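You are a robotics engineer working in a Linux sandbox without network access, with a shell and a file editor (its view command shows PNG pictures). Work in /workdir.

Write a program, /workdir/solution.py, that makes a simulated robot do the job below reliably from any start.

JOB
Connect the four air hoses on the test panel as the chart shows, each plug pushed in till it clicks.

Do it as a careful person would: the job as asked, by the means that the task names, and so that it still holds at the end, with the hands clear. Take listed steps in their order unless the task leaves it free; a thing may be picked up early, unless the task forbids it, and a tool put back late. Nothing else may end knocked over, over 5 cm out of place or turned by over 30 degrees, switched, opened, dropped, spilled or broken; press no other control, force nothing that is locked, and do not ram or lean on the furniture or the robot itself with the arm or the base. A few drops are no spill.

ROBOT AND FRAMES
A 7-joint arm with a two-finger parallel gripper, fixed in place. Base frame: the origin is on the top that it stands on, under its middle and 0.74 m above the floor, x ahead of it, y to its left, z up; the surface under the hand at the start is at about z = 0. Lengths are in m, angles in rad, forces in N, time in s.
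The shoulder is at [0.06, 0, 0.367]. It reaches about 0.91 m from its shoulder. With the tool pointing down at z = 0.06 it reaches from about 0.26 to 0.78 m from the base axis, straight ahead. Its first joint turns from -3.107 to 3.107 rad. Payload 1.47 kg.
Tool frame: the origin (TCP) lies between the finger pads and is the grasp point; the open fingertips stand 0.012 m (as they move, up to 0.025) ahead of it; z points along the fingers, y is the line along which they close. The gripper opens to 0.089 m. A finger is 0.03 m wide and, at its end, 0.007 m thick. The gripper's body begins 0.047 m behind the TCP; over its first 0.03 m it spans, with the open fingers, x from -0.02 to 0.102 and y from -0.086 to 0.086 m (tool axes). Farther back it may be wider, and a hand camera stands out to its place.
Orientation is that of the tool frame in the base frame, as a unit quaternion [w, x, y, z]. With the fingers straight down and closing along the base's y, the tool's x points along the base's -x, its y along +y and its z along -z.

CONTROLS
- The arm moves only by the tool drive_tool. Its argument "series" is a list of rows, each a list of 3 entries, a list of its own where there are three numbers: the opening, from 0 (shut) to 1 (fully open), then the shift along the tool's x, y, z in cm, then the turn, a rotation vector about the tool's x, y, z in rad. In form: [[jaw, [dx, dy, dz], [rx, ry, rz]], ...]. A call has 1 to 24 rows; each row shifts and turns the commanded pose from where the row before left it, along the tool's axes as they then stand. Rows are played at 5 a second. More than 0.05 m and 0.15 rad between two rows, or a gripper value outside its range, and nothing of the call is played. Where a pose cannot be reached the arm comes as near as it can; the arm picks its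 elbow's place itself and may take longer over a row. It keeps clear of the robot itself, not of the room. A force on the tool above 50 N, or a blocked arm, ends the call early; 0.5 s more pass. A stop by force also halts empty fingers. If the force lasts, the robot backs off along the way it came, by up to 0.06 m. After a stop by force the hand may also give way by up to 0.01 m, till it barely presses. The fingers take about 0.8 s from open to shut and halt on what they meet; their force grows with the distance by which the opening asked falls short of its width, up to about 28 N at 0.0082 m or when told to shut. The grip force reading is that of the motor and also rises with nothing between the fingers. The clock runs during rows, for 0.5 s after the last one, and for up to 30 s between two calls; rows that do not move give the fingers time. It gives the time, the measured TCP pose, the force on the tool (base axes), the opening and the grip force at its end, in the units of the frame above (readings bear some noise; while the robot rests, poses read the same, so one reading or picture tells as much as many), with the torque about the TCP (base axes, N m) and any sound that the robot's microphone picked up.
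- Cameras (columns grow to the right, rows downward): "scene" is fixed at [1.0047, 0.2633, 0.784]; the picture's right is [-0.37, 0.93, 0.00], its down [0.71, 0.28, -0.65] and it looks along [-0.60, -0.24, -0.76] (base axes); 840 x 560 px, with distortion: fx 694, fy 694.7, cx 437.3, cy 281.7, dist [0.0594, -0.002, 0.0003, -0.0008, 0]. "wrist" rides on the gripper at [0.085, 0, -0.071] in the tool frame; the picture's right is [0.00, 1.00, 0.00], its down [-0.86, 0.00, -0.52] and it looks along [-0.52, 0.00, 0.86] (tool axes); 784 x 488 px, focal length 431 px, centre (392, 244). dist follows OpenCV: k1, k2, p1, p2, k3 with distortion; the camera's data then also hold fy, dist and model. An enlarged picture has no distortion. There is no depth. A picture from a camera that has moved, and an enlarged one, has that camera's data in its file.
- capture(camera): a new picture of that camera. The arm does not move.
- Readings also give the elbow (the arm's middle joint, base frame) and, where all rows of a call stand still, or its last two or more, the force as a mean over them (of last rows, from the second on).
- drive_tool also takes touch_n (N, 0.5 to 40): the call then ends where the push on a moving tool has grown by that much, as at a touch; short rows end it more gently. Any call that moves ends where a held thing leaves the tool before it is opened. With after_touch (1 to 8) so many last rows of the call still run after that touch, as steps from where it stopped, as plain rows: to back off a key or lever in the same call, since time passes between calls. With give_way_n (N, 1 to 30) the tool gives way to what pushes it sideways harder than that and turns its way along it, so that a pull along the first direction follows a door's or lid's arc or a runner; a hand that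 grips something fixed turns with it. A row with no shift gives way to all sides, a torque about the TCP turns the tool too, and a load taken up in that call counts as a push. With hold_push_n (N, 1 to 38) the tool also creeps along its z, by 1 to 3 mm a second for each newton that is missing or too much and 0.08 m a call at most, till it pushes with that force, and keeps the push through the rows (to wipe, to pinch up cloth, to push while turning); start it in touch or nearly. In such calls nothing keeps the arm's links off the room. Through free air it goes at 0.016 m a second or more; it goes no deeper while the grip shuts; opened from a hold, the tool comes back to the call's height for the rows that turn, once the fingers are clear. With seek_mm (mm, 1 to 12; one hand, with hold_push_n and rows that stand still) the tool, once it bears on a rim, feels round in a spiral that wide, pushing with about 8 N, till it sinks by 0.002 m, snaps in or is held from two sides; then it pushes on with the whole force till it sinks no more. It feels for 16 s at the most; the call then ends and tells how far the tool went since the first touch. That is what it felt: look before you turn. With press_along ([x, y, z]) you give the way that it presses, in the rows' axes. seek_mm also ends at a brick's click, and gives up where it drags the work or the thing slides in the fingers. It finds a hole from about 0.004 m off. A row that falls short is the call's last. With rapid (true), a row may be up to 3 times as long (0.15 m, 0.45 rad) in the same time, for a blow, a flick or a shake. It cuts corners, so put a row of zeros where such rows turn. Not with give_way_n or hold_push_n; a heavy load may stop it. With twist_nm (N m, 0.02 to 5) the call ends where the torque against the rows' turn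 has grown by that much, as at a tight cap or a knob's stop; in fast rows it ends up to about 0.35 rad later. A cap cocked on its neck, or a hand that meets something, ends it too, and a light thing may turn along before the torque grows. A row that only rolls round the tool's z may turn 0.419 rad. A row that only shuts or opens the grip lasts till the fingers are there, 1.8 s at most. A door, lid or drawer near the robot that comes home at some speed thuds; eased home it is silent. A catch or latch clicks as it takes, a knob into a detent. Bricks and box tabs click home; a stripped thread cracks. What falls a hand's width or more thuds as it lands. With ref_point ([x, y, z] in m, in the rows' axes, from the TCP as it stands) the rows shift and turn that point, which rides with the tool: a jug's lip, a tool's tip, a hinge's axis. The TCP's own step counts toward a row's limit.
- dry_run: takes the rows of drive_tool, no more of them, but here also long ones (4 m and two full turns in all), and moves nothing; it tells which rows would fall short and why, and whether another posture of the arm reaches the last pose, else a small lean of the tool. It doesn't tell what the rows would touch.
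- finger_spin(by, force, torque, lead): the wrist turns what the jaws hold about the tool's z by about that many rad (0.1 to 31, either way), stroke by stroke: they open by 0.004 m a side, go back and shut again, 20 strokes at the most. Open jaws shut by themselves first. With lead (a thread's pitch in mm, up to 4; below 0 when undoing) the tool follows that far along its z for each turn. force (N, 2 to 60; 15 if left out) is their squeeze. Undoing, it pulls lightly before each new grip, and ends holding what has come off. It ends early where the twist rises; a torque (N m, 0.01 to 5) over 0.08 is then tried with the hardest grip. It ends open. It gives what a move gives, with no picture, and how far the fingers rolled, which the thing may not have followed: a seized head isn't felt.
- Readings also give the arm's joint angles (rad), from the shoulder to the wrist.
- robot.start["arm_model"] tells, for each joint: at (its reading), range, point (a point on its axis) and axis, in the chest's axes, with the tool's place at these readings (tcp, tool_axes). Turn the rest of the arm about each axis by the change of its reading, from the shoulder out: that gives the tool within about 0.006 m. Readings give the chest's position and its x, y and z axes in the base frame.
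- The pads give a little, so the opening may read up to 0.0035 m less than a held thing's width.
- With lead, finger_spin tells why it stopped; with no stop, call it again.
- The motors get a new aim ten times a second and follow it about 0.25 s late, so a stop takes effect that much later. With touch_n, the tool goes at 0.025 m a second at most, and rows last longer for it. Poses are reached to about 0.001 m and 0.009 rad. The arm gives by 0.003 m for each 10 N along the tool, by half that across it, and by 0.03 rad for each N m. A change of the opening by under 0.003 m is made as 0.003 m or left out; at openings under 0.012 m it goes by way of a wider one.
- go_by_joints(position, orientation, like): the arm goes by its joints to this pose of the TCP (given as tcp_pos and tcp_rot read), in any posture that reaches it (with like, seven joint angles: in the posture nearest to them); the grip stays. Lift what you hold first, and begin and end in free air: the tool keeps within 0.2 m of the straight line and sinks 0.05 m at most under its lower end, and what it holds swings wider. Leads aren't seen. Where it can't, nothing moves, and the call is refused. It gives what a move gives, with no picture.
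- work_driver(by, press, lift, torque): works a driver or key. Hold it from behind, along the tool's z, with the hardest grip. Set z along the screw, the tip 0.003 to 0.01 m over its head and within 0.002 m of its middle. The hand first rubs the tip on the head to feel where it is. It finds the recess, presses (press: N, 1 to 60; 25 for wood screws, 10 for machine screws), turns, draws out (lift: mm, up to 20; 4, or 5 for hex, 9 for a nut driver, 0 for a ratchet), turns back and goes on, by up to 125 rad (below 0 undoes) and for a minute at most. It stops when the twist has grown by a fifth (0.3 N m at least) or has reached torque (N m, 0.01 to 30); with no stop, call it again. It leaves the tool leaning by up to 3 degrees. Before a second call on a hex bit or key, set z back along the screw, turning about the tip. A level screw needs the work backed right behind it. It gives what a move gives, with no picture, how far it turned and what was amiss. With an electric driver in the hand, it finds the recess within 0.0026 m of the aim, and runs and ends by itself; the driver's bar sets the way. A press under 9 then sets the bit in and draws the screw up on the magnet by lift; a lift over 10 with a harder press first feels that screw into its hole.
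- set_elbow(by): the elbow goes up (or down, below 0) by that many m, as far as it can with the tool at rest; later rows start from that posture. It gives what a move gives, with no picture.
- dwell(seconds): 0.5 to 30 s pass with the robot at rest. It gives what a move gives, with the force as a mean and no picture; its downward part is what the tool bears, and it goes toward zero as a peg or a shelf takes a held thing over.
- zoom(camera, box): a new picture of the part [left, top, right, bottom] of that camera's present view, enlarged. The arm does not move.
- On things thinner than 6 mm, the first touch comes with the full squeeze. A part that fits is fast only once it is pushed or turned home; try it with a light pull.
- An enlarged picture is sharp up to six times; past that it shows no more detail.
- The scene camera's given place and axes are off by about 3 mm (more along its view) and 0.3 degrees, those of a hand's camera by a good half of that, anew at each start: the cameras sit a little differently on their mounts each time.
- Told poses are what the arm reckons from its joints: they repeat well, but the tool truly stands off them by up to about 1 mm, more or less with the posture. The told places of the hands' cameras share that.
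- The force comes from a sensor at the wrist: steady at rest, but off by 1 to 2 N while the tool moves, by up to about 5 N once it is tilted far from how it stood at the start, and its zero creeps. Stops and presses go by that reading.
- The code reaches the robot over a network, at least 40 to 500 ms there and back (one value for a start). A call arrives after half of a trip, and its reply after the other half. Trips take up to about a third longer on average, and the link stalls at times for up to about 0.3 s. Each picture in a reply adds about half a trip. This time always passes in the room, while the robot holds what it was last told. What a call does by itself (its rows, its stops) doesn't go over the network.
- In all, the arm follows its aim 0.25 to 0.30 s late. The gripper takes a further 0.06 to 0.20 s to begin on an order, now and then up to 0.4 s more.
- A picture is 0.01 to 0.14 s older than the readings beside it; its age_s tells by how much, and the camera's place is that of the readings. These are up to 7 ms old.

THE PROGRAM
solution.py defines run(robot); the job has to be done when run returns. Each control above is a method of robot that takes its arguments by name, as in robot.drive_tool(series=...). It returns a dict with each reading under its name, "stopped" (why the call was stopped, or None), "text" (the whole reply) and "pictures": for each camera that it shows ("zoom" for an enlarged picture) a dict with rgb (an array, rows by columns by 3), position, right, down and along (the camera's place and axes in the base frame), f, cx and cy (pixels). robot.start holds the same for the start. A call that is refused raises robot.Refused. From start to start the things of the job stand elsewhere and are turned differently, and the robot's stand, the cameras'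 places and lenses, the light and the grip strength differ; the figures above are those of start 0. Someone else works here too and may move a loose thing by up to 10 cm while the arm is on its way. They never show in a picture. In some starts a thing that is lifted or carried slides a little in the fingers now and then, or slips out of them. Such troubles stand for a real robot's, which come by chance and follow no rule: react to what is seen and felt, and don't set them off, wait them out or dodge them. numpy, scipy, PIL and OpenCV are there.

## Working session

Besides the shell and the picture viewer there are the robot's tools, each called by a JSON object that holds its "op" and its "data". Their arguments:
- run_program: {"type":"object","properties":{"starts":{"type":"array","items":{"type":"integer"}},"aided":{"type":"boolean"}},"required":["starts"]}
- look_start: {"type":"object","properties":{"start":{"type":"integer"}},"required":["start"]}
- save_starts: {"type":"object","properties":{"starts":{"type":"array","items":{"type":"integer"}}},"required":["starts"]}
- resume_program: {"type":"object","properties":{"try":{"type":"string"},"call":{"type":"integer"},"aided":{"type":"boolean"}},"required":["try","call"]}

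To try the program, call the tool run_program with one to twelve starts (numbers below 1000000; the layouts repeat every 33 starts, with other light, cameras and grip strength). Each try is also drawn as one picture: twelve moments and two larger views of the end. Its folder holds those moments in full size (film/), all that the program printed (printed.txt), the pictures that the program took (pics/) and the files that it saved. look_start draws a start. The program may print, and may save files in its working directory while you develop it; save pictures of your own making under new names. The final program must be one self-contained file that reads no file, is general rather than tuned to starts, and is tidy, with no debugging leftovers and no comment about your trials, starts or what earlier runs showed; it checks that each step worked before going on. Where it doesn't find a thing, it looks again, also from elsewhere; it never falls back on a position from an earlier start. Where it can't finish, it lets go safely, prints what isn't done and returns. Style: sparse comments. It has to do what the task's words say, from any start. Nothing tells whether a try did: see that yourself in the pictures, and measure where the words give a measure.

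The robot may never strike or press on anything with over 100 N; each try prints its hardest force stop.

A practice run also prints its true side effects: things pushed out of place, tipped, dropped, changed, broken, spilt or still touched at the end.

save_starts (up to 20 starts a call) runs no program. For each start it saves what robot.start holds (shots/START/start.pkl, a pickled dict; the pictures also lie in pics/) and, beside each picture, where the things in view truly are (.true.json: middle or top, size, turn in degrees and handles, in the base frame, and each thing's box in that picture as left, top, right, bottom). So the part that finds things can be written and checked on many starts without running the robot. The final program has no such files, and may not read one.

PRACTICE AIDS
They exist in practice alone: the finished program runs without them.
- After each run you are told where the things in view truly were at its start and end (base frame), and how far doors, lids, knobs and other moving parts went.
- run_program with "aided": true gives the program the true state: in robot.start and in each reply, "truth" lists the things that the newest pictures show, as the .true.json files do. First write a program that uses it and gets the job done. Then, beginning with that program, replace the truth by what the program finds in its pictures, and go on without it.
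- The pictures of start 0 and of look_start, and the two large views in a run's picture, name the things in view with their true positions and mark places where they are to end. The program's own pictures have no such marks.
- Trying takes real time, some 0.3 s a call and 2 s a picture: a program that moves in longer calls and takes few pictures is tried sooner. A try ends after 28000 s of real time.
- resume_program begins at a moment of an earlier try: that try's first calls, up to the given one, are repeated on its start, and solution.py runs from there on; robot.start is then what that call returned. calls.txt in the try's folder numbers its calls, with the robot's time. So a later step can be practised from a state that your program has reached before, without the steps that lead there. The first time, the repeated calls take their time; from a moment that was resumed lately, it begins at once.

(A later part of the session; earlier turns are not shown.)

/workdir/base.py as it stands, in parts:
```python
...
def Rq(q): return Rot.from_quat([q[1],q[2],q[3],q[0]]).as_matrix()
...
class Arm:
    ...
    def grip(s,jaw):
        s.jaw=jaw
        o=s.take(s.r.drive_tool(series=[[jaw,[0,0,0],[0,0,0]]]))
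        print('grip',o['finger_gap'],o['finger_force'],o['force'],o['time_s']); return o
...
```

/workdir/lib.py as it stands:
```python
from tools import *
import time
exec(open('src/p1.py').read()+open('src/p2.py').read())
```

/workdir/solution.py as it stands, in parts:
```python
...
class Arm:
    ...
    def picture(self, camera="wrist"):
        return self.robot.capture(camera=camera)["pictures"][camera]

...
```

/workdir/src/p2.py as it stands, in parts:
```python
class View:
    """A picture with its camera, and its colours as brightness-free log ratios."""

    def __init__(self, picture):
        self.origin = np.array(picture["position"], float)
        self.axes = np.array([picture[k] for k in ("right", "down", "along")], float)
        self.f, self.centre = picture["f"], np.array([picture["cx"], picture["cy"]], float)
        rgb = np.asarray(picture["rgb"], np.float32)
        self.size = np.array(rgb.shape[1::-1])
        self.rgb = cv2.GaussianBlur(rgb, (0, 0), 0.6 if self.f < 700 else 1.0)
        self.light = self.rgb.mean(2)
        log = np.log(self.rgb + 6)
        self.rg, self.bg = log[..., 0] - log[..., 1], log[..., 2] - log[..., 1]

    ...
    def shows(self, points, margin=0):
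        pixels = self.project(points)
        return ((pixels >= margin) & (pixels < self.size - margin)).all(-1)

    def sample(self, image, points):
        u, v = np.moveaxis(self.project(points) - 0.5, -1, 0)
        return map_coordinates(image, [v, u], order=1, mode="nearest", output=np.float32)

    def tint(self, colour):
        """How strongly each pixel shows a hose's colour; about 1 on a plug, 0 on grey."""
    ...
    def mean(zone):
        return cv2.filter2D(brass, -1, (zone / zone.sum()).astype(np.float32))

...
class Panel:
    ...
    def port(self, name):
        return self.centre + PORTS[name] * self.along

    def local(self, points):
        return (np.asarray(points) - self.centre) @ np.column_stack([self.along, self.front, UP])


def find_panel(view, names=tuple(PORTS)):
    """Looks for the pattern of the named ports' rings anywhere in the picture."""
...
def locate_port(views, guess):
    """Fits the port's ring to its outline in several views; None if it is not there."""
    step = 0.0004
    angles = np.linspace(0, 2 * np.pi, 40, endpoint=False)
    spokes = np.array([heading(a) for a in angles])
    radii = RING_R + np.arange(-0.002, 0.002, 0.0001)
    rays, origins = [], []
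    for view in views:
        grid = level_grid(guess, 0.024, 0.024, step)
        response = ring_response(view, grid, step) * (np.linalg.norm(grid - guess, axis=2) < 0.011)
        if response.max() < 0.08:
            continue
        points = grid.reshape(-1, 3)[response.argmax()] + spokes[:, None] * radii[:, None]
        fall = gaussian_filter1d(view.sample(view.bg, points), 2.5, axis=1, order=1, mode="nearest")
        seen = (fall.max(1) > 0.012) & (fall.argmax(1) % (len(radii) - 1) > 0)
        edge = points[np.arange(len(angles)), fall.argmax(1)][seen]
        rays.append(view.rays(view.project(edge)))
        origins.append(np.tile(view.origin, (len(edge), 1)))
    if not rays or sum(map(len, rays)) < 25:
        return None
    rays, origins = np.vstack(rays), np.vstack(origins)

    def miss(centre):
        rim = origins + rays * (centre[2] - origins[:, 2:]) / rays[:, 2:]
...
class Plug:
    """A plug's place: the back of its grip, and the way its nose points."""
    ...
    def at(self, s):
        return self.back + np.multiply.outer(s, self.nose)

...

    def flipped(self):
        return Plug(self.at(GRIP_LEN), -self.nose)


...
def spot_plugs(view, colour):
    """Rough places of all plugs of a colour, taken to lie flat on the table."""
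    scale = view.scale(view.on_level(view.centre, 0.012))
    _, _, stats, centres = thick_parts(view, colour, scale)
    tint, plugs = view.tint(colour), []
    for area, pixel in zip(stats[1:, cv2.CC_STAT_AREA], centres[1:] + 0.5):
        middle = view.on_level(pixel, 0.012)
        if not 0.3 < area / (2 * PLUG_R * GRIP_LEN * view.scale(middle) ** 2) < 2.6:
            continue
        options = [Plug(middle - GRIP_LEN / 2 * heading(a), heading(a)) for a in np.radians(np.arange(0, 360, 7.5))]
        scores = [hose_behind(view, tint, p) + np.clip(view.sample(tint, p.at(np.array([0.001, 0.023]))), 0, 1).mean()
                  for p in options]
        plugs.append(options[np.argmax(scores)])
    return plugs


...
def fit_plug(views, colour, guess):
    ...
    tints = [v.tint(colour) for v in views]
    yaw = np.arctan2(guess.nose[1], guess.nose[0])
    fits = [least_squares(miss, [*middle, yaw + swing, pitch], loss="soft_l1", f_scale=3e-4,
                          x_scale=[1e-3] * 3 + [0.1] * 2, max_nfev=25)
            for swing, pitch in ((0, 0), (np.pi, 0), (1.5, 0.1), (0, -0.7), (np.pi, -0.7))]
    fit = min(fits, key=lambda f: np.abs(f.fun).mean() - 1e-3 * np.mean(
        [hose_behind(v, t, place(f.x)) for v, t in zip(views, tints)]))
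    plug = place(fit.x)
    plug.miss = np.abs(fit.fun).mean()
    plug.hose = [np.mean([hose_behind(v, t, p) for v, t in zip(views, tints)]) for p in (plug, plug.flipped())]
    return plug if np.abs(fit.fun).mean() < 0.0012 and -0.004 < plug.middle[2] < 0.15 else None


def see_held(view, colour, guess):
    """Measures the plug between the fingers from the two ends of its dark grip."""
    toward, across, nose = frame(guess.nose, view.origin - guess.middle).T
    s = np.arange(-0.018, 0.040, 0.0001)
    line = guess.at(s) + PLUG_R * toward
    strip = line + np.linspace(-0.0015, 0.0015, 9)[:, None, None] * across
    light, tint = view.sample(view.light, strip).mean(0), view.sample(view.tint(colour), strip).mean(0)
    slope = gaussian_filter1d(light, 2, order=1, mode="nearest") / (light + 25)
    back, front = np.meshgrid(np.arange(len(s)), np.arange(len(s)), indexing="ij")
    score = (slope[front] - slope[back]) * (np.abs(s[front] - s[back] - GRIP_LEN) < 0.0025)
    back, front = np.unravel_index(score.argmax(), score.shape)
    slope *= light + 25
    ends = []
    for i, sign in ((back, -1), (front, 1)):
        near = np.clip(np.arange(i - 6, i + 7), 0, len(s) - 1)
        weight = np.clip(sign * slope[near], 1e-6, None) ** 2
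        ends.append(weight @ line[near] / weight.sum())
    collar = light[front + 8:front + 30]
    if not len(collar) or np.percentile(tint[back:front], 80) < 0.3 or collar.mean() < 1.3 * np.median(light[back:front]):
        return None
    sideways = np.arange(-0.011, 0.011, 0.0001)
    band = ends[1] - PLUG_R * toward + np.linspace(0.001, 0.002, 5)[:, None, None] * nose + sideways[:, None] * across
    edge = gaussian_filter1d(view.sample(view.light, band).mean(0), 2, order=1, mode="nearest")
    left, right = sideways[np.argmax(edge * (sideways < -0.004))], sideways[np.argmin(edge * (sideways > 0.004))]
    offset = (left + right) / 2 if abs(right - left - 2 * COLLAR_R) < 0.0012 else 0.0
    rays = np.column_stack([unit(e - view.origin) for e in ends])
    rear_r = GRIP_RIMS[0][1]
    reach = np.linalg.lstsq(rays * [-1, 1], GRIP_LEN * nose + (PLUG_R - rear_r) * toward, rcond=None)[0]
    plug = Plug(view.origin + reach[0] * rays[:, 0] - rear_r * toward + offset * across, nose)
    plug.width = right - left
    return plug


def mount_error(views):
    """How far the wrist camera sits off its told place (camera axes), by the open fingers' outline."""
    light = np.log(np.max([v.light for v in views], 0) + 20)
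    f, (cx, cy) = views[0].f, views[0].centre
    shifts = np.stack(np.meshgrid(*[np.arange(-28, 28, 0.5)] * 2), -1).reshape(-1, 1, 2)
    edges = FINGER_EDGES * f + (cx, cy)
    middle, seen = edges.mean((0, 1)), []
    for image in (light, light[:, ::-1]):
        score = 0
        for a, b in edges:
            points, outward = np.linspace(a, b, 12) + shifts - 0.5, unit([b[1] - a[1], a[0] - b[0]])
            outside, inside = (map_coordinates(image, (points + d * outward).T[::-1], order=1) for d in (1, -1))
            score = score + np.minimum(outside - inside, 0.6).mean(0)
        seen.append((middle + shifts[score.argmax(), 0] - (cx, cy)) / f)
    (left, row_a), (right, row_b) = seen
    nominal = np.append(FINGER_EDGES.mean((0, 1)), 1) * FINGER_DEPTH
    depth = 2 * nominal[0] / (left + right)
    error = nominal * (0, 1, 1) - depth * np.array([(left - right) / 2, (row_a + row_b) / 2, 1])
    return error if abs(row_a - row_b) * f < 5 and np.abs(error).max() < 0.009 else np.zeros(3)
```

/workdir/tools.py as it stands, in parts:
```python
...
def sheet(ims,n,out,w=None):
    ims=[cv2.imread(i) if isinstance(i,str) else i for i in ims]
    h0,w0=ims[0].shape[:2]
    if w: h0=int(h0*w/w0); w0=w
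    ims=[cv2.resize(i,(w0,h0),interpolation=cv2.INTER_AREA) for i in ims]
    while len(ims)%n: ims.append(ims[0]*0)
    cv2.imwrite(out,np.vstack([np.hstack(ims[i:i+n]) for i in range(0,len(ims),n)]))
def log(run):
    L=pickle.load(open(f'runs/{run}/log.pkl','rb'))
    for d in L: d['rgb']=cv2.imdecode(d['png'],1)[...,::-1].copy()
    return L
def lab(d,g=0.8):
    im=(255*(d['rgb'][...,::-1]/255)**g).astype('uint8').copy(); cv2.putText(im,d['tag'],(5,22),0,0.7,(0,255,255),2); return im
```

```bash
cd /workdir && cat > src/p1.py <<'EOF'
"""Connects the four air hoses on the test panel as the chart shows."""
from itertools import permutations, product

import cv2
import numpy as np
from scipy.ndimage import gaussian_filter1d, map_coordinates
from scipy.optimize import least_squares
from scipy.spatial.transform import Rotation

UP = np.array([0.0, 0.0, 1.0])
COLOURS = ("red", "green", "blue", "yellow")

# Panel: its ports along the row, the height of their faces and the radius of their brass rings.
PORTS = dict(zip("1234ABCD", (-0.1745, -0.1365, -0.0985, -0.0605, 0.015, 0.0835, 0.1365, 0.1745)))
PORT_Z, RING_R = 0.042, 0.0075
COILS = ((-0.156, -0.076, -0.02), (-0.081, -0.076, -0.02))
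# Plate, blocks, valves, jaws and the room left for the chart: (along, along, front, front, top).
PANEL_BOXES = ((-0.21, 0.21, -0.087, 0.033, 0.010), (-0.196, 0.195, -0.02, 0.026, 0.042),
               (-0.18, -0.056, -0.09, 0.0, 0.038), (0.117, 0.195, -0.075, 0.0, 0.042),
               (-0.42, 0.42, -0.6, -0.115, 0.08), (-0.42, 0.42, -0.6, -0.16, 0.27))
STAND_BOX = (-0.3, 0.14, -0.135, 0.215, 0.10)
BOARD_Z = 0.009

# Plug, measured along its axis from the back of its coloured grip.
GRIP_LEN, TIP, PLUG_R = 0.022, 0.040, 0.007
GRIP_RIMS = ((0.0, 0.0055), (0.002, 0.0069), (GRIP_LEN, 0.0071))
SEATED_DEPTH = 0.0097

# Hand: the fingers lean against the plug's axis, so that a plug taken lying flat can be stood
# upright. Their lowest corner reaches DIP past the axis, HOLD_AT from the back of the grip.
LEAN, HOLD_AT, DIP = np.radians(42), 0.006, 0.0055
FULL_GAP, FINGER_HALF, FINGER_TIP = 0.089, 0.015, 0.024
CAMERA = np.array([0.085, 0.0, -0.0713])
CAMERA_AXES = np.array([[0.0, 1.0, 0.0], [-0.856, 0.0, -0.517], [-0.517, 0.0, 0.856]])
FOCAL, PICTURE = 431.3, np.array([784, 488])
# Outline of an open finger in the wrist picture (pixels from its middle), and its distance.
FINGER_EDGES = np.array([[(-240.6, 115.3), (-213.1, 75.6)], [(-207.0, 71.5), (-189.7, 71.5)],
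                         [(-176.4, 82.7), (-160.1, 143.9)], [(-160.1, 155.1), (-168.3, 180.6)]])
FINGER_DEPTH = 0.113


class Trouble(Exception):
    """A step did not work."""


def unit(v):
    v = np.asarray(v, float)
    return v / np.linalg.norm(v)


def heading(angle):
    return np.array([np.cos(angle), np.sin(angle), 0.0])


def turn(rotvec):
    return Rotation.from_rotvec(rotvec).as_matrix()


def rotvec(matrix):
    return Rotation.from_matrix(matrix).as_rotvec()


def frame(z, x):
    z = unit(z)
    x = unit(np.asarray(x, float) - z * (np.asarray(x, float) @ z))
    return np.column_stack([x, np.cross(z, x), z])


def hand_frame(nose, side, lean=LEAN):
    """Tool axes for a plug that points along nose, with the hand on the given side of it."""
    return frame(nose, side) @ turn([0, -lean, 0])


def between(start, end, steps):
    """Poses along the straight way from start to end."""
    spin = rotvec(start[1].T @ end[1])
    return [(start[0] + t * (end[0] - start[0]), start[1] @ turn(t * spin))
            for t in np.linspace(0, 1, steps + 1)[1:]]


def hand_balls(gap):
    """Balls (x, y, z, radius) in the tool frame that trace the fingers, the body and the wrist."""
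    finger = [(x, sign * (gap / 2 + y), z, r) for sign in (-1, 1) for x in (-0.0135, 0, 0.0135)
              for y, z, r in ((0.0015, 0.0225, 0.0015), (0.0055, 0.0225, 0.0015), (0.005, 0.011, 0.002),
                              (0.011, 0.0, 0.003), (0.012, -0.013, 0.004), (0.02, -0.028, 0.006))]
    body = [(x, y, -0.062, 0.015) for x in (-0.005, 0.025, 0.055, 0.087) for y in (-0.022, 0, 0.022)]
    links = [(0, sign * (0.028 + gap / 2), -0.055, 0.016) for sign in (-1, 1)]
    wrist = [(0, 0, z, 0.046) for z in (-0.12, -0.16, -0.2)] + [(0.07, 0, -0.1, 0.03)]
    return np.array(finger + body + links + wrist)


class Kinematics:
    """Forward and inverse kinematics for many joint vectors at once."""

    def __init__(self, model, chest):
        self.at = np.array(model["at"])
        self.low, self.high = np.array(model["range"]).T
        self.points = np.array(model["point"]) + chest
        self.axes = np.array([unit(a) for a in model["axis"]])
        self.tcp = np.array(model["tcp"]) + chest
        self.tool = Rotation.from_matrix(np.array(model["tool_axes"]).T).as_matrix()
        self.cross = [np.cross(np.eye(3), a) for a in self.axes]

    def forward(self, q):
        n = len(q)
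        rot, shift = np.tile(np.eye(3), (n, 1, 1)), np.zeros((n, 3))
        points, axes = np.empty((n, 7, 3)), np.empty((n, 7, 3))
        angle = (q - self.at)[:, :, None, None]
        sin, vers = np.sin(angle), 1 - np.cos(angle)
        for i, k in enumerate(self.cross):
            points[:, i] = rot @ self.points[i] + shift
            axes[:, i] = rot @ self.axes[i]
            rot = rot @ (np.eye(3) + sin[:, i] * k + vers[:, i] * (k @ k))
            shift = points[:, i] - rot @ self.points[i]
        return rot @ self.tcp + shift, rot @ self.tool, points, axes

    def room(self, q):
        return np.minimum(q - self.low, self.high - q)

    def solve(self, pos, rot, q, steps, pull=0.1, margin=0.1):
        """Damped least squares; the spare freedom keeps the elbow up and joints off their ends."""
        for step in range(steps):
            p, r, points, axes = self.forward(q)
            miss = np.hstack([pos - p, 0.3 * rotvec(rot @ r.transpose(0, 2, 1))])
            jac_t = np.concatenate([np.cross(axes, p[:, None] - points), 0.3 * axes], 2)
            jac = jac_t.transpose(0, 2, 1)
            room = self.room(q) - margin
            weighted = np.clip(room / 0.2, 0.05, 1)[:, :, None] * jac_t
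            inverse = weighted @ np.linalg.inv(jac @ weighted + 2e-5 * np.eye(6))
            dq = (inverse @ miss[:, :, None])[:, :, 0]
            if step < steps - 6:
                wish = 0.5 * np.sign(self.low + self.high - 2 * q) * np.clip(0.45 - room, 0, 1)
                wish[:, 2] -= pull * q[:, 2]
                dq += wish - (inverse @ (jac @ wish[:, :, None]))[:, :, 0]
            dq *= np.minimum(1, 0.4 / (1e-9 + np.abs(dq).max(1, keepdims=True)))
            q = np.clip(q + dq, self.low + margin, self.high - margin)
        return q, np.linalg.norm(miss, axis=1)

    def strain(self, q):
        return (q[:, 2] ** 2 + 8 * (np.clip(0.5 - self.room(q), 0, 1) ** 2).sum(1)
                + 0.1 * q[:, 4] ** 2 + 5 * np.clip(0.75 - q[:, 3], 0, 1) ** 2)

    def postures(self, pos, rot):
        """Joint vectors that reach the pose, the easiest first."""
        bearing = np.arctan2(pos[1], pos[0])
        wrists = ((0, 1), (-1.3, 0.8), (1.3, 0.8), (0, -0.6), (1.3, -0.6), (-1.3, -0.6))
        seeds = np.array([[bearing - 0.6 * swing, 0.7, swing, 1.7, q5, q6, q7]
                          for swing in (-0.4, 0.4) for q5, q6 in wrists for q7 in (-2.3, 0, 2.3)])
        q, miss = self.solve(pos, rot, seeds, 45)
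        q = q[(miss < 5e-4) & (np.abs(q[:, 2]) < 1.3) & (np.abs(q[:, 0]) < 1.8)]
        return q[np.argsort(self.strain(q))]

    def follow(self, q, poses):
        """Carries postures through a row of poses; gives the worst strain on the way too."""
        worst = np.zeros(len(q))
        for pos, rot in poses:
            new, miss = self.solve(pos, rot, q, 9, 0.05)
            jump = np.abs(new - q).max(1)
            worst = np.maximum(worst, self.strain(new) + 1e3 * (miss > 2e-3) + 3 * np.clip(jump - 0.5, 0, 9))
            q = new
        return q, worst


class Arm:
    """Moves the robot and keeps track of its commanded and measured pose."""

    def __init__(self, robot):
        self.robot = robot
        self.kin = Kinematics(robot.start["arm_model"], np.array(robot.start["chest position"]))
        self.jaw = float(np.clip(robot.start["finger_gap"] / FULL_GAP, 0, 1))
        self.heard = ""
        self.mount = np.zeros(3)
        self.read(robot.start)
        self.aim = (self.pos, self.rot)

    def read(self, reply):
        """Takes in a reply; tells whether its call ran to the end."""
        w, x, y, z = reply["tcp_rot"]
        self.pos, self.rot = np.array(reply["tcp_pos"]), Rotation.from_quat([x, y, z, w]).as_matrix()
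        self.joints = np.array(reply["joint angles"])
        self.force, self.gap = np.array(reply["force"]), reply["finger_gap"]
        self.heard += str(reply.get("heard", ""))
        if reply["stopped"]:
            self.aim = (self.pos, self.rot)
        return not reply["stopped"]

    def drive(self, poses, step=0.035, **options):
        """Runs the commanded pose straight through the poses; tells whether nothing stopped it."""
        rows = []
        for pos, rot in poses:
            shift, spin = pos - self.aim[0], rotvec(self.aim[1].T @ rot)
            n = int(max(1, np.ceil(np.linalg.norm(shift) / step), np.ceil(np.linalg.norm(spin) / 0.11)))
            rows += [[self.jaw, (100 * shift / n @ self.aim[1] @ turn(spin * i / n)).tolist(), (spin / n).tolist()]
                     for i in range(n)]
            self.aim = (pos, rot)
        return all(self.read(self.robot.drive_tool(series=rows[i:i + 24], **options))
                   for i in range(0, len(rows), 24))

    def go(self, *poses, **options):
        """A move through free air; tells whether the tool got to the last pose."""
        if not self.drive(poses, **options):
            return False
        pos, rot = poses[-1]
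        if np.linalg.norm(self.pos - pos) < 0.007 and np.linalg.norm(rotvec(self.rot.T @ rot)) < 0.05:
            return True
        print('      short', self.pos - pos, rotvec(self.rot.T @ rot), self.joints, self.force)  #D
        self.aim = (self.pos, self.rot)
        return False

    def shift(self, by, **options):
        return self.drive([(self.aim[0] + by, self.aim[1])], **options)

    def open_to(self, gap):
        self.jaw = float(np.clip(gap / FULL_GAP, 0, 1))
        self.drive([self.aim])

    def by_joints(self, pos, rot, joints):
        x, y, z, w = Rotation.from_matrix(rot).as_quat().tolist()
        try:
            reply = self.robot.go_by_joints(position=pos.tolist(), orientation=[w, x, y, z], like=joints.tolist())
        except self.robot.Refused as e:  #R except self.robot.Refused:
            print('      refused', e)  #D
            return False
        self.aim = (pos, rot)
        return self.read(reply)

    def look(self):
        return View(self.robot.capture(camera="wrist")["pictures"]["wrist"], self.mount)

    def look_closely(self, point, size):
        """An enlarged picture that spans about size metres, top to bottom, round a point."""
        seen = CAMERA_AXES @ ((point - self.pos) @ self.rot - CAMERA) - self.mount
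        depth = max(seen[2], 0.05)
        half = PICTURE * np.clip(size * FOCAL / depth / PICTURE[1], 1 / 6, 0.95) / 2
        middle = np.clip(PICTURE / 2 + FOCAL * seen[:2] / depth, half, PICTURE - half)
        box = [int(round(b)) for b in (*(middle - half), *(middle + half))]
        return View(self.robot.zoom(camera="wrist", box=box)["pictures"]["zoom"], self.mount)
EOF
python - <<'EOF'
s=open('/workdir/src/p2.py').read()
s=s.replace('''    def __init__(self, picture):
        self.origin = np.array(picture["position"], float)
        self.axes = np.array([picture[k] for k in ("right", "down", "along")], float)
''','''    def __init__(self, picture, mount=(0, 0, 0)):
        self.axes = np.array([picture[k] for k in ("right", "down", "along")], float)
        self.origin = np.array(picture["position"], float) + mount @ self.axes
''')
s=s.replace("edges = FINGER_EDGES * f + (cx, cy)","edges = FINGER_EDGES + (cx, cy)")
s=s.replace("np.append(FINGER_EDGES.mean((0, 1)), 1)","np.append(FINGER_EDGES.mean((0, 1)) / f, 1)")
s=s.replace("2 * COLLAR_R","2 * PLUG_R")
s=s.replace("    plug.width = right - left\n","    plug.width = right - left  #D\n")
s=s.replace("    plug.miss = np.abs(fit.fun).mean()\n","    plug.miss = np.abs(fit.fun).mean()  #D\n").replace("plug.flipped())]\n","plug.flipped())]  #D\n")
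s=s.replace('''    def flipped(self):
        return Plug(self.at(GRIP_LEN), -self.nose)
''','''    def flipped(self):  #D
        return Plug(self.at(GRIP_LEN), -self.nose)  #D

    def in_tool(self, pos, rot):
        return Plug((self.back - pos) @ rot, self.nose @ rot)

    def in_base(self, pos, rot):
        return Plug(pos + rot @ self.back, rot @ self.nose)
''')
open('/workdir/src/p2.py','w').write(s)
EOF
cat > t3.py <<'EOF'
from lib import *
from base import Rq
print(hand_frame(heading(0),UP))
for r in ('007_start1','007_start4','007_start6'):
    L=log(r); m=mount_error([View(d) for d in L[:7] if d['cam']=='wrist']); print(r,1e3*m)
    P=find_panel(View(L[1],m)); print(P.centre)
    nose=np.array([np.sin(LEAN),0,np.cos(LEAN)]); g=Plug(np.array([-.0113,0,.02])-.007*nose,nose)
    for i,d in enumerate(L):
        if d['cam']!='zoom' or not d['tag'].startswith(('held0','above')): continue
        col=[c for c in COLOURS if c in d['tag']][0]; pos,rot=np.array(d['pos']),Rq(d['rot'])
        t=time.time(); h=see_held(View(d,m),col,g.in_base(pos,rot)); t=time.time()-t
        if h is None: print(d['tag'],None); continue
        F=frame(nose,[1,0,0]); T=[x for x in d['truth'] if x['name']==col+' hose plug' and np.linalg.norm(x['centre']-pos)<.06]
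        print(d['tag'],np.round(1e3*(h.in_tool(pos,rot).back-g.back)@F,1),'truth',np.round(1e3*((T[0]['centre']-pos)@rot-g.at(.02))@F,1) if T else None,round(1e3*h.width,1),round(t,2))
        if d['tag'].startswith('above') and L[i+1]['tag'].startswith('low'):
            n=d['tag'][-1]; V=[View(L[i-1],m),View(L[i+1],m)]
            for W in (V,V[1:]):
                p=locate_port(W,P.port(n)); print('      port',None if p is None else np.round(1e3*(P.local(p)-[PORTS[n],0,0]),1),end='')
            print()
EOF
python t3.py
```

```text
[[ 0.6691  0.      0.7431]
 [ 0.     -1.      0.    ]
 [ 0.7431  0.     -0.6691]]
007_start1 [ 2.2812  0.8289 -2.7499]
[0.5315 0.0387 0.042 ]
held0 red2 [-0.8 -0.   0.8] truth [ 0.4 -1.7  0.3] 12.6 0.03
above red2 [-1.3  0.4 -0.7] truth [ 0.5  1.  -1.5] 14.0 0.02
      port [ 0.3 -1.2 -0.4]      port [0.3 3.2 1. ]
held0 redA [ 7.4  0.3 -0.3] truth [-0.5 -0.2 -0.3] 13.6 0.09
above redA [-1.4 -0.1  0.2] truth [-0.2  0.8 -1. ] 13.7 0.04
      port [ 0.7 -1.7 -0.1]      port [0.9 2.9 1.4]
held0 green4 [-0.8 -0.5  0.7] truth [ 0.5 -1.6 -0.3] 14.1 0.02
above green4 [-1.7  0.1  0. ] truth [-0.2  1.3 -0.9] 13.6 0.02
      port [ 0.3 -1.  -0. ]      port [0.4 3.1 1.3]
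held0 greenC [5.8 0.3 1.2] truth [-0.1 -0.1  0.4] 13.6 0.02
above greenC [-0.7  0.1  1.3] truth [0.3 0.8 1.1] 13.8 0.02
      port [ 3.3 -1.4  0.4]      port [3.  2.6 1.8]
held0 blueB [6.3 0.2 0.5] truth [-0.2  0.7 -0.2] 13.4 0.02
above blueB [-0.8  0.3  1.2] truth [0.9 1.1 0.6] 13.9 0.02
      port [ 2.3 -2.4 -0.4]      port [2.5 2.8 1.2]
held0 yellow3 [-0.4 -0.4  0.8] truth [ 0.6 -1.  -0.3] 14.0 0.02
above yellow3 [-1.3  0.4 -0.5] truth [ 0.4  1.6 -1.4] 14.0 0.02
      port [ 0.2 -1.4 -0.5]      port [0.4 3.4 1. ]
held0 blue1 [-0.6 -0.   0.7] truth [-0.1  0.1 -0.5] 13.6 0.02
above blue1 [-0.9  0.4  0.5] truth [ 0.   0.5 -0.9] 13.6 0.02
      port [ 0.2 -2.5 -1.4]      port [0.2 3.  0.3]
held0 yellowD [-0.3  0.2  2.4] truth [-0.2 -0.2  1.4] 13.5 0.02
above yellowD [-2.8 -0.   1.2] truth [0.  0.7 0.7] 13.8 0.02
      port [ 3.3 -2.2  0.3]      port [3.3 3.  1.9]
007_start4 [-1.7166 -0.1683 -0.902 ]
[ 0.6427 -0.0886  0.042 ]
held0 red2 [-0.6  0.5  1.9] truth [-0.4  0.4 -0. ] 14.6 0.02
above red2 [-1.3  0.   2.9] truth [0.1 0.1 2.9] 12.7 0.02
      port [-1.9 -2.4 -0.7]      port [-0.2  5.9  1.8]
held0 redA [-0.4  0.6  0.5] truth [-0.4  0.  -0.4] 13.7 0.02
above redA [-1.4 -0.1  0.7] truth [ 0.  -0.2  0.7] 13.8 0.02
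      port [-1.1 -0.6  0.6]      port [-1.   5.4  2.3]
held0 green4 [-0.9  0.2  1.7] truth [-0.7 -0.1 -0.2] 14.6 0.02
above green4 [-1.  -0.1  0.6] truth [-0.6 -0.2  0.7] 13.7 0.02
      port [-1.3 -1.5  0.1]      port [-1.2  5.8  2.2]
held0 greenC [-0.3  0.   0.4] truth [-0.1  0.4 -0.3] 12.6 0.02
above greenC [-1.4  0.2 -0. ] truth [ 0.1 -0.2  0.1] 13.6 0.02
      port [ 1.6 -0.2  0.7]      port [1.5 5.3 2.4]
held0 blueB [ 0.1  0.6 -0.1] truth [-0.1  0.2 -0.6] 13.6 0.02
above blueB [-1.5  0.  -0.4] truth [-0.2 -0.6  0.4] 13.6 0.02
      port [ 0.5 -0.8  0.5]      port [0.6 5.5 2.3]
held0 yellow3 [-0.8  0.2  2. ] truth [-0.8 -0.1  0.2] 14.6 0.02
above yellow3 [-2.1  0.6  2.4] truth [-0.6  0.1  2.6] 14.6 0.02
      port [-1.4  0.9  0.8]      port [-1.1  5.5  2.2]
held0 blue1 [-0.4  0.3  1.2] truth [-0.5 -0.3  0.5] 13.6 0.02
above blue1 [-1.8 -0.5 -0.3] truth [-1.2 -1.1  0.3] 13.5 0.02
      port [-1.1  0.8  1.3]      port [0.  4.1 2.4]
held0 yellowD [-0.4  0.4  0.6] truth [-0.2  0.1  0.1] 13.6 0.02
above yellowD [-1.5  0.3 -0.5] truth [-0.6 -0.  -0.2] 13.7 0.02
      port [ 1.5 -0.1  0.8]      port [1.4 5.4 2.5]
007_start6 [-2.5089  1.5483 -0.902 ]
[0.5889 0.0023 0.042 ]
held0 red2 [0.3 0.4 1.6] truth [-0.3 -0.3 -0.5] 14.8 0.03
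above red2 [-1.6  0.   0.7] truth [-1.3 -0.3 -0.4] 13.6 0.03
      port [-0.3 -3.5 -1.5]      port [0.1 4.7 1.1]
held0 redA [ 0.8 -0.   1.8] truth [-0.   0.2 -0.4] 10.5 0.03
above redA [-0.5 -0.2  1.2] truth [ 0.  -0.7  0.3] 13.7 0.02
      port [ 0.1 -0.1 -0.2]      port [0.3 4.5 1.2]
held0 greenC [8.  0.7 0.9] truth [ 0.   0.8 -0.2] 13.8 0.03
above greenC [-1.4 -0.   0.5] truth [-1.3 -0.3 -0.7] 13.7 0.03
      port [ 2.4 -2.7 -1.1]      port [2.8 4.3 1.1]
held0 green4 [ 0.8 -0.  14.8] truth [-0.  -3.  12.3] -2.8 0.02
above green4 None
held0 green4 [ 0.3 -0.4  2.7] truth [-0.3 -0.   1.3] 13.6 0.03
above green4 [0.2 0.  2. ] truth [ 0.7 -0.3  1. ] 14.1 0.02
      port [-1.  -3.2 -2. ]      port [-0.2  4.7  0.6]
held0 blueB [0.5 0.4 1.6] truth [ 0.   0.3 -1.1] 13.7 0.03
above blueB [-1.1  0.2  0.5] truth [-1.  -0.1  0.1] 13.7 0.03
      port [ 1.4 -2.4 -1.1]      port [1.9 4.6 1.1]
held0 yellow3 [0.6 0.1 1.7] truth [ 0.2 -0.1 -0.5] 14.9 0.02
above yellow3 [-0.4  0.3  1.1] truth [-0.7 -0.4  0.1] 14.8 0.03
      port [-0.5 -4.  -2. ]      port [0.1 3.8 0.5]
held0 yellowD [0.4 0.3 1.9] truth [0.  0.3 0.1] 13.7 0.03
above yellowD [-2.2  0.2  1.4] truth [-0.4 -0.5  0.5] 13.7 0.03
      port [ 2.1 -0.   0.1]      port [2.4 4.6 1.5]
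```

```bash
cd /workdir && sed -i 's/(-0.1745, -0.1365, -0.0985, -0.0605, 0.015, 0.0835, 0.1365, 0.1745)/(-0.176, -0.138, -0.1, -0.062, 0.014, 0.084, 0.138, 0.176)/' src/p1.py && python - <<'EOF'
from lib import *
ims=[]
L=log('007_start1')
for i in (12,21,39,48): ims.append(lab(L[i]))
for i in (18,36):
    ims.append(lab(L[i]))
sheet(ims,2,'tmp/a.png')
EOF
```

```text
(no output)
```

View /workdir/tmp/a.png

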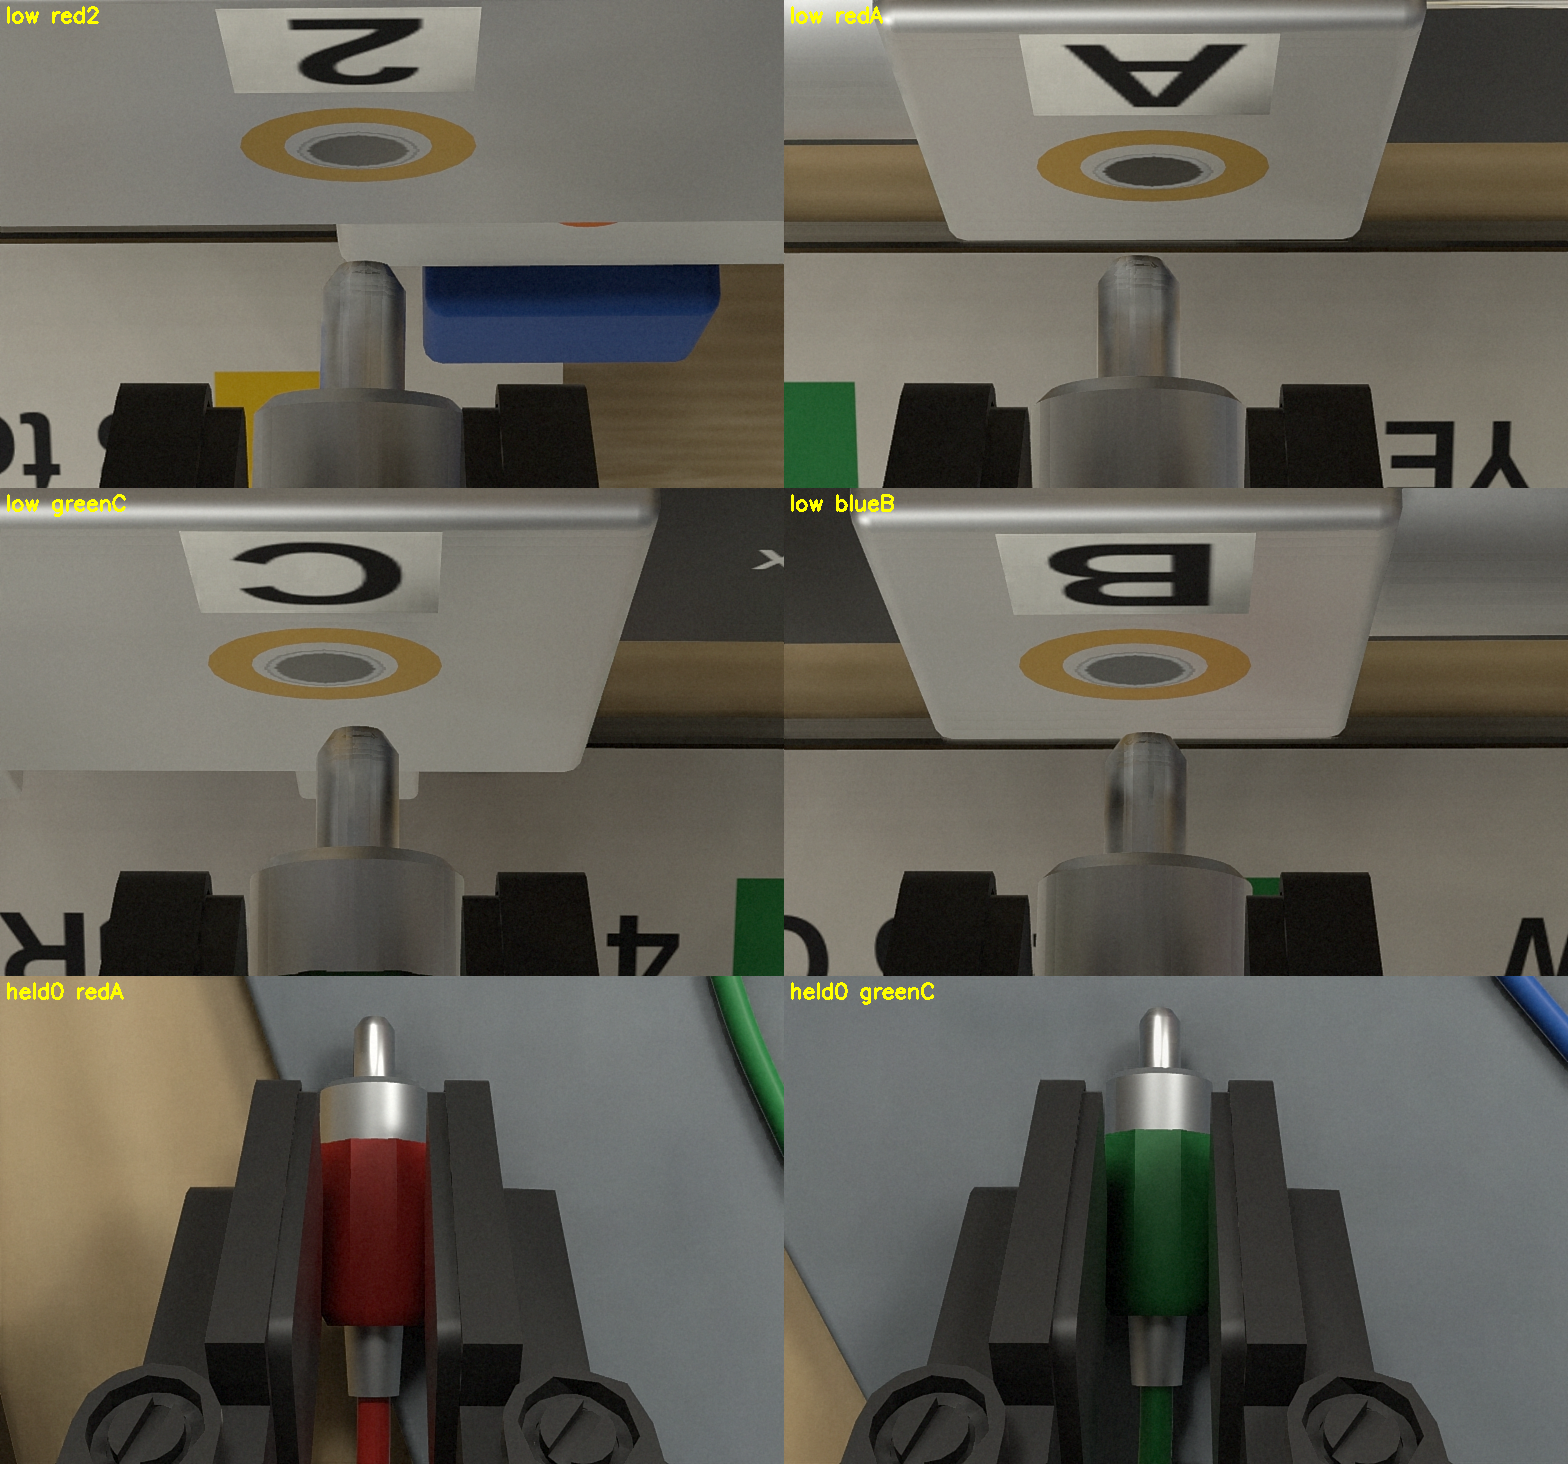

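```bash
cd /workdir && python - <<'EOF'
s=open('/workdir/src/p2.py').read()
s=s.replace('''    light, tint = view.sample(view.light, strip).mean(0), view.sample(view.tint(colour), strip).mean(0)
    slope = gaussian_filter1d(light, 2, order=1, mode="nearest") / (light + 25)
''','''    light, tint = (view.sample(image, strip).mean(0) for image in (view.rgb.min(2), view.tint(colour)))
    slope = gaussian_filter1d(light, 2, order=1, mode="nearest") / (light + 10)
''').replace("slope *= light + 25","slope *= light + 10").replace("np.arange(i - 6, i + 7)","np.arange(i - 4, i + 5)")
open('/workdir/src/p2.py','w').write(s)
EOF
cat > t4.py <<'EOF'
from lib import *
import lib
for r in ('007_start1','007_start4','007_start6'):
    L=log(r); m=mount_error([View(d) for d in L[:7] if d['cam']=='wrist'])
    P=find_panel(View(L[1],m))
    for R in (.0075,.0078,.008):
        lib.RING_R=R
        V=View(L[2],m); p=[locate_port([V],P.port(n)) for n in '1234']
        V=View(L[3],m); q=[locate_port([V],P.port(n)) for n in 'ABCD']
        print(r,R,np.linalg.norm(p[0]-p[3]),np.linalg.norm(q[0]-q[3]),np.mean(p,0)[2],np.mean(q,0)[2])
        E=[]
        for i,d in enumerate(L):
            if d['cam']=='zoom' and d['tag'].startswith('above') and L[i+1]['tag'].startswith('low'):
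                n=d['tag'][-1]; V=[View(L[i-1],m),View(L[i+1],m)]
                E.append([1e3*(P.local(locate_port(W,P.port(n)))-[PORTS[n],0,0]) for W in (V,V[1:],V[:1])])
        print('    ',np.mean(E,0).round(1).tolist(),np.std(E,0).round(1).tolist())
EOF
python t4.py; python t3.py | grep -v port
```

```text
007_start1 0.0075 0.11669175997944996 0.1649395654574027 0.0347490520311122 0.034694856568951965
     [[1.4, -1.7, -0.3], [1.4, 2.9, 1.2], [1.4, -3.0, -1.1]] [[0.1, 0.5, 0.5], [0.2, 0.2, 0.4], [0.1, 0.4, 0.4]]
007_start1 0.0078 0.12139233325561705 0.1715830944693002 0.02105605871184517 0.02100016266082962
     [[1.5, -2.6, -0.6], [1.5, -2.3, -0.5], [1.5, -8.5, -4.6]] [[0.1, 0.5, 0.5], [0.1, 0.2, 0.4], [0.1, 0.4, 0.4]]
007_start1 0.008 0.12451711453725244 0.1760639604620575 0.011949394789116673 0.011851989006351982
     [[1.5, -3.3, -0.9], [1.6, -5.8, -1.6], [1.6, -12.2, -7.0]] [[0.1, 0.5, 0.5], [0.1, 0.3, 0.5], [0.1, 0.4, 0.4]]
007_start4 0.0075 0.11765360199795105 0.16504467349034968 0.03293100079027398 0.03555462258019777
     [[-0.3, -0.5, 0.5], [0.1, 5.3, 2.2], [-0.5, -2.2, -0.6]] [[0.2, 1.0, 0.6], [0.6, 0.5, 0.2], [0.3, 0.3, 0.3]]
007_start4 0.0078 0.12239419663364447 0.17168259796868135 0.019288078813452524 0.022108299665277234
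     [[-0.4, -0.8, 0.3], [-0.4, 0.2, 0.7], [-1.0, -7.7, -4.0]] [[0.2, 0.7, 0.5], [0.2, 0.5, 0.2], [1.0, 0.3, 0.4]]
007_start4 0.008 0.12554394537069133 0.17610208487036452 0.010217139427540333 0.013020498736849545
     [[-0.5, -2.1, -0.1], [-0.6, -3.2, -0.4], [-1.3, -11.3, -6.3]] [[0.3, 0.9, 0.5], [0.6, 0.4, 0.2], [1.4, 0.3, 0.4]]
007_start6 0.0075 0.11720259049525376 0.16523097499615175 0.03344118035484566 0.03463907320039181
     [[0.5, -2.3, -1.1], [1.0, 4.4, 1.0], [0.5, -3.3, -1.8]] [[0.2, 1.5, 0.7], [0.2, 0.4, 0.3], [0.3, 0.8, 0.4]]
007_start6 0.0078 0.12189762900282221 0.1718495048628591 0.019773407234594878 0.020867369558437064
     [[0.8, -2.5, -1.2], [0.9, -0.7, -0.7], [0.4, -8.6, -5.2]] [[0.3, 1.0, 0.6], [0.2, 0.4, 0.3], [0.2, 0.6, 0.3]]
007_start6 0.008 0.12503511021803668 0.1762698256532969 0.010681643973208598 0.011803263116133993
     [[0.8, -3.5, -1.6], [0.8, -4.2, -1.8], [0.3, -12.2, -7.6]] [[0.2, 1.1, 0.6], [0.2, 0.4, 0.3], [0.2, 0.5, 0.3]]
[[ 0.6691  0.      0.7431]
 [ 0.     -1.      0.    ]
 [ 0.7431  0.     -0.6691]]
007_start1 [ 2.2812  0.8289 -2.7499]
[0.5312 0.0387 0.042 ]
held0 red2 [-1.  -0.   0.8] truth [ 0.4 -1.7  0.3] 12.6 0.04
above red2 [-1.4  0.4 -0.7] truth [ 0.5  1.  -1.5] 14.0 0.04
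held0 redA [-0.4  0.2  1. ] truth [-0.5 -0.2 -0.3] 13.6 0.04
above redA [-1.5 -0.1  0.2] truth [-0.2  0.8 -1. ] 13.7 0.04
held0 green4 [-1.1 -0.5  0.7] truth [ 0.5 -1.6 -0.3] 14.1 0.04
above green4 [-1.9  0.1  0.1] truth [-0.2  1.3 -0.9] 13.6 0.04
held0 greenC [-0.6  0.2  2.3] truth [-0.1 -0.1  0.4] 13.6 0.04
above greenC [-1.   0.1  1.4] truth [0.3 0.8 1.1] 13.8 0.04
held0 blueB [-0.3  0.1  1.5] truth [-0.2  0.7 -0.2] 13.4 0.04
above blueB [-1.1  0.3  1.2] truth [0.9 1.1 0.6] 13.9 0.04
held0 yellow3 [-0.8 -0.4  0.8] truth [ 0.6 -1.  -0.3] 14.0 0.04
above yellow3 [-1.4  0.4 -0.5] truth [ 0.4  1.6 -1.4] 14.0 0.04
held0 blue1 [-0.9 -0.   0.8] truth [-0.1  0.1 -0.5] 13.6 0.04
above blue1 [-1.3  0.4  0.5] truth [ 0.   0.5 -0.9] 13.6 0.04
held0 yellowD [-0.7  0.2  2.5] truth [-0.2 -0.2  1.4] 13.5 0.04
above yellowD [-2.4 -0.   1.1] truth [0.  0.7 0.7] 13.8 0.04
007_start4 [-1.7166 -0.1683 -0.902 ]
[ 0.6424 -0.0885  0.042 ]
held0 red2 [-0.9  0.5  1.9] truth [-0.4  0.4 -0. ] 14.6 0.04
above red2 [-1.4  0.   2.9] truth [0.1 0.1 2.9] 12.7 0.04
held0 redA [-0.9  0.6  0.5] truth [-0.4  0.  -0.4] 13.7 0.04
above redA [-1.6 -0.   0.7] truth [ 0.  -0.2  0.7] 13.7 0.04
held0 green4 [-1.1  0.2  1.7] truth [-0.7 -0.1 -0.2] 14.6 0.04
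above green4 [-1.3 -0.1  0.6] truth [-0.6 -0.2  0.7] 13.7 0.04
held0 greenC [-0.6  0.   0.4] truth [-0.1  0.4 -0.3] 12.6 0.04
above greenC [-1.6  0.2 -0. ] truth [ 0.1 -0.2  0.1] 13.6 0.04
held0 blueB [-0.5  0.6 -0.1] truth [-0.1  0.2 -0.6] 13.6 0.04
above blueB [-1.8  0.  -0.4] truth [-0.2 -0.6  0.4] 13.6 0.04
held0 yellow3 [-0.9  0.2  2. ] truth [-0.8 -0.1  0.2] 14.6 0.04
above yellow3 [-2.2  0.6  2.4] truth [-0.6  0.1  2.6] 14.6 0.04
held0 blue1 [-0.8  0.3  1.2] truth [-0.5 -0.3  0.5] 13.6 0.04
above blue1 [-2.1 -0.5 -0.2] truth [-1.2 -1.1  0.3] 13.5 0.04
held0 yellowD [-0.9  0.4  0.6] truth [-0.2  0.1  0.1] 13.6 0.04
above yellowD [-1.5  0.3 -0.5] truth [-0.6 -0.  -0.2] 13.7 0.04
007_start6 [-2.5089  1.5483 -0.902 ]
[0.5885 0.0024 0.042 ]
held0 red2 [-0.1  0.4  1.6] truth [-0.3 -0.3 -0.5] 14.8 0.04
above red2 [-1.8  0.   0.7] truth [-1.3 -0.3 -0.4] 13.6 0.04
held0 redA [ 0.2 -0.   1.8] truth [-0.   0.2 -0.4] 10.5 0.04
above redA [-0.5 -0.2  1.1] truth [ 0.  -0.7  0.3] 13.7 0.04
held0 greenC [0.3 0.8 2.1] truth [ 0.   0.8 -0.2] 13.8 0.04
above greenC [-1.6 -0.   0.5] truth [-1.3 -0.3 -0.7] 13.7 0.04
held0 green4 [ 0.6 -0.  14.8] truth [-0.  -3.  12.3] -2.8 0.04
above green4 None
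held0 green4 [ 0.1 -0.4  2.7] truth [-0.3 -0.   1.3] 13.6 0.04
above green4 [0.1 0.  2. ] truth [ 0.7 -0.3  1. ] 14.1 0.04
held0 blueB [-0.   0.5  1.7] truth [ 0.   0.3 -1.1] 13.7 0.04
above blueB [-1.4  0.2  0.5] truth [-1.  -0.1  0.1] 13.7 0.04
held0 yellow3 [0.3 0.1 1.7] truth [ 0.2 -0.1 -0.5] 14.9 0.04
above yellow3 [-0.6  0.3  1.1] truth [-0.7 -0.4  0.1] 14.8 0.04
held0 yellowD [-0.2  0.4  2. ] truth [0.  0.3 0.1] 13.6 0.04
above yellowD [-1.1  0.2  1.2] truth [-0.4 -0.5  0.5] 13.7 0.04
```

```bash
cd /workdir && python - <<'EOF'
s=open('/workdir/src/p2.py').read()
s=s.replace('''        fall = gaussian_filter1d(view.sample(view.bg, points), 2.5, axis=1, order=1, mode="nearest")
        seen = (fall.max(1) > 0.012) & (fall.argmax(1) % (len(radii) - 1) > 0)
''','''        brass = view.sample(view.rgb[..., 0] - view.rgb[..., 2], points) / view.sample(view.light, points).mean()
        fall = -gaussian_filter1d(brass, 5, axis=1, order=1, mode="nearest")
        seen = (fall.max(1) > 0.008) & (fall.argmax(1) % (len(radii) - 1) > 0)
''').replace("np.arange(-0.002, 0.002, 0.0001)","np.arange(-0.002, 0.002, 0.00005)")
open('/workdir/src/p2.py','w').write(s)
EOF
python t4.py
```

```text
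007_start1 0.0075 0.11025803223315053 0.1569213379167919 0.05250892098829112 0.051374775097524916
     [[1.4, -1.3, -0.1], [1.4, 4.4, 1.7], [1.3, 2.4, 2.4]] [[0.1, 0.5, 0.5], [0.2, 0.2, 0.4], [0.0, 0.4, 0.3]]
007_start1 0.0078 0.11459068013450978 0.1630670364284134 0.0398413769325364 0.03869737413860828
     [[1.4, -1.9, -0.4], [1.5, -0.8, 0.0], [1.4, -2.8, -1.0]] [[0.1, 0.5, 0.5], [0.1, 0.2, 0.5], [0.1, 0.4, 0.3]]
007_start1 0.008 0.11750913143774562 0.1673027212377756 0.031293537338696754 0.030056236150791945
     [[1.5, -2.4, -0.5], [1.6, -4.3, -1.1], [1.5, -6.4, -3.2]] [[0.1, 0.4, 0.5], [0.1, 0.2, 0.5], [0.1, 0.4, 0.3]]
007_start4 0.0075 0.11078879183288479 0.1569259425592301 0.051557189419620286 0.052460986162119874
     [[-0.3, -0.1, 0.7], [0.3, 6.8, 2.7], [0.0, 3.6, 3.2]] [[0.2, 0.9, 0.5], [0.8, 0.3, 0.2], [0.5, 0.1, 0.2]]
007_start4 0.0078 0.11512451590180375 0.1631040334491618 0.03899598486483678 0.039847716382385566
     [[-0.4, -0.7, 0.4], [-0.2, 1.8, 1.2], [-0.4, -1.6, -0.1]] [[0.2, 1.1, 0.6], [0.3, 0.2, 0.3], [0.2, 0.2, 0.3]]
007_start4 0.008 0.11806802388926918 0.16725494428656662 0.030473804757553485 0.031428770147458214
     [[-0.4, -1.2, 0.2], [-0.5, -1.6, 0.1], [-0.7, -5.0, -2.3]] [[0.2, 0.9, 0.6], [0.3, 0.2, 0.3], [0.6, 0.3, 0.3]]
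007_start6 0.0075 0.1106975367892577 0.15732055386599145 0.05145335374629624 0.051043560445287024
     [[0.7, -1.7, -0.9], [1.0, 5.8, 1.5], [0.6, 2.7, 2.1]] [[0.3, 1.4, 0.7], [0.2, 0.2, 0.3], [0.3, 0.6, 0.2]]
007_start6 0.0078 0.11490547824488638 0.16348869286656187 0.03890372183405523 0.03845850081607158
     [[0.7, -2.4, -1.2], [0.9, 0.8, -0.2], [0.5, -2.4, -1.2]] [[0.3, 1.4, 0.7], [0.2, 0.2, 0.3], [0.3, 0.4, 0.2]]
007_start6 0.008 0.11783965569554303 0.16767687681057092 0.03034211959066373 0.029873254140074995
     [[0.8, -2.7, -1.3], [0.9, -2.6, -1.3], [0.4, -5.9, -3.4]] [[0.2, 1.2, 0.7], [0.2, 0.2, 0.3], [0.2, 0.4, 0.2]]
```

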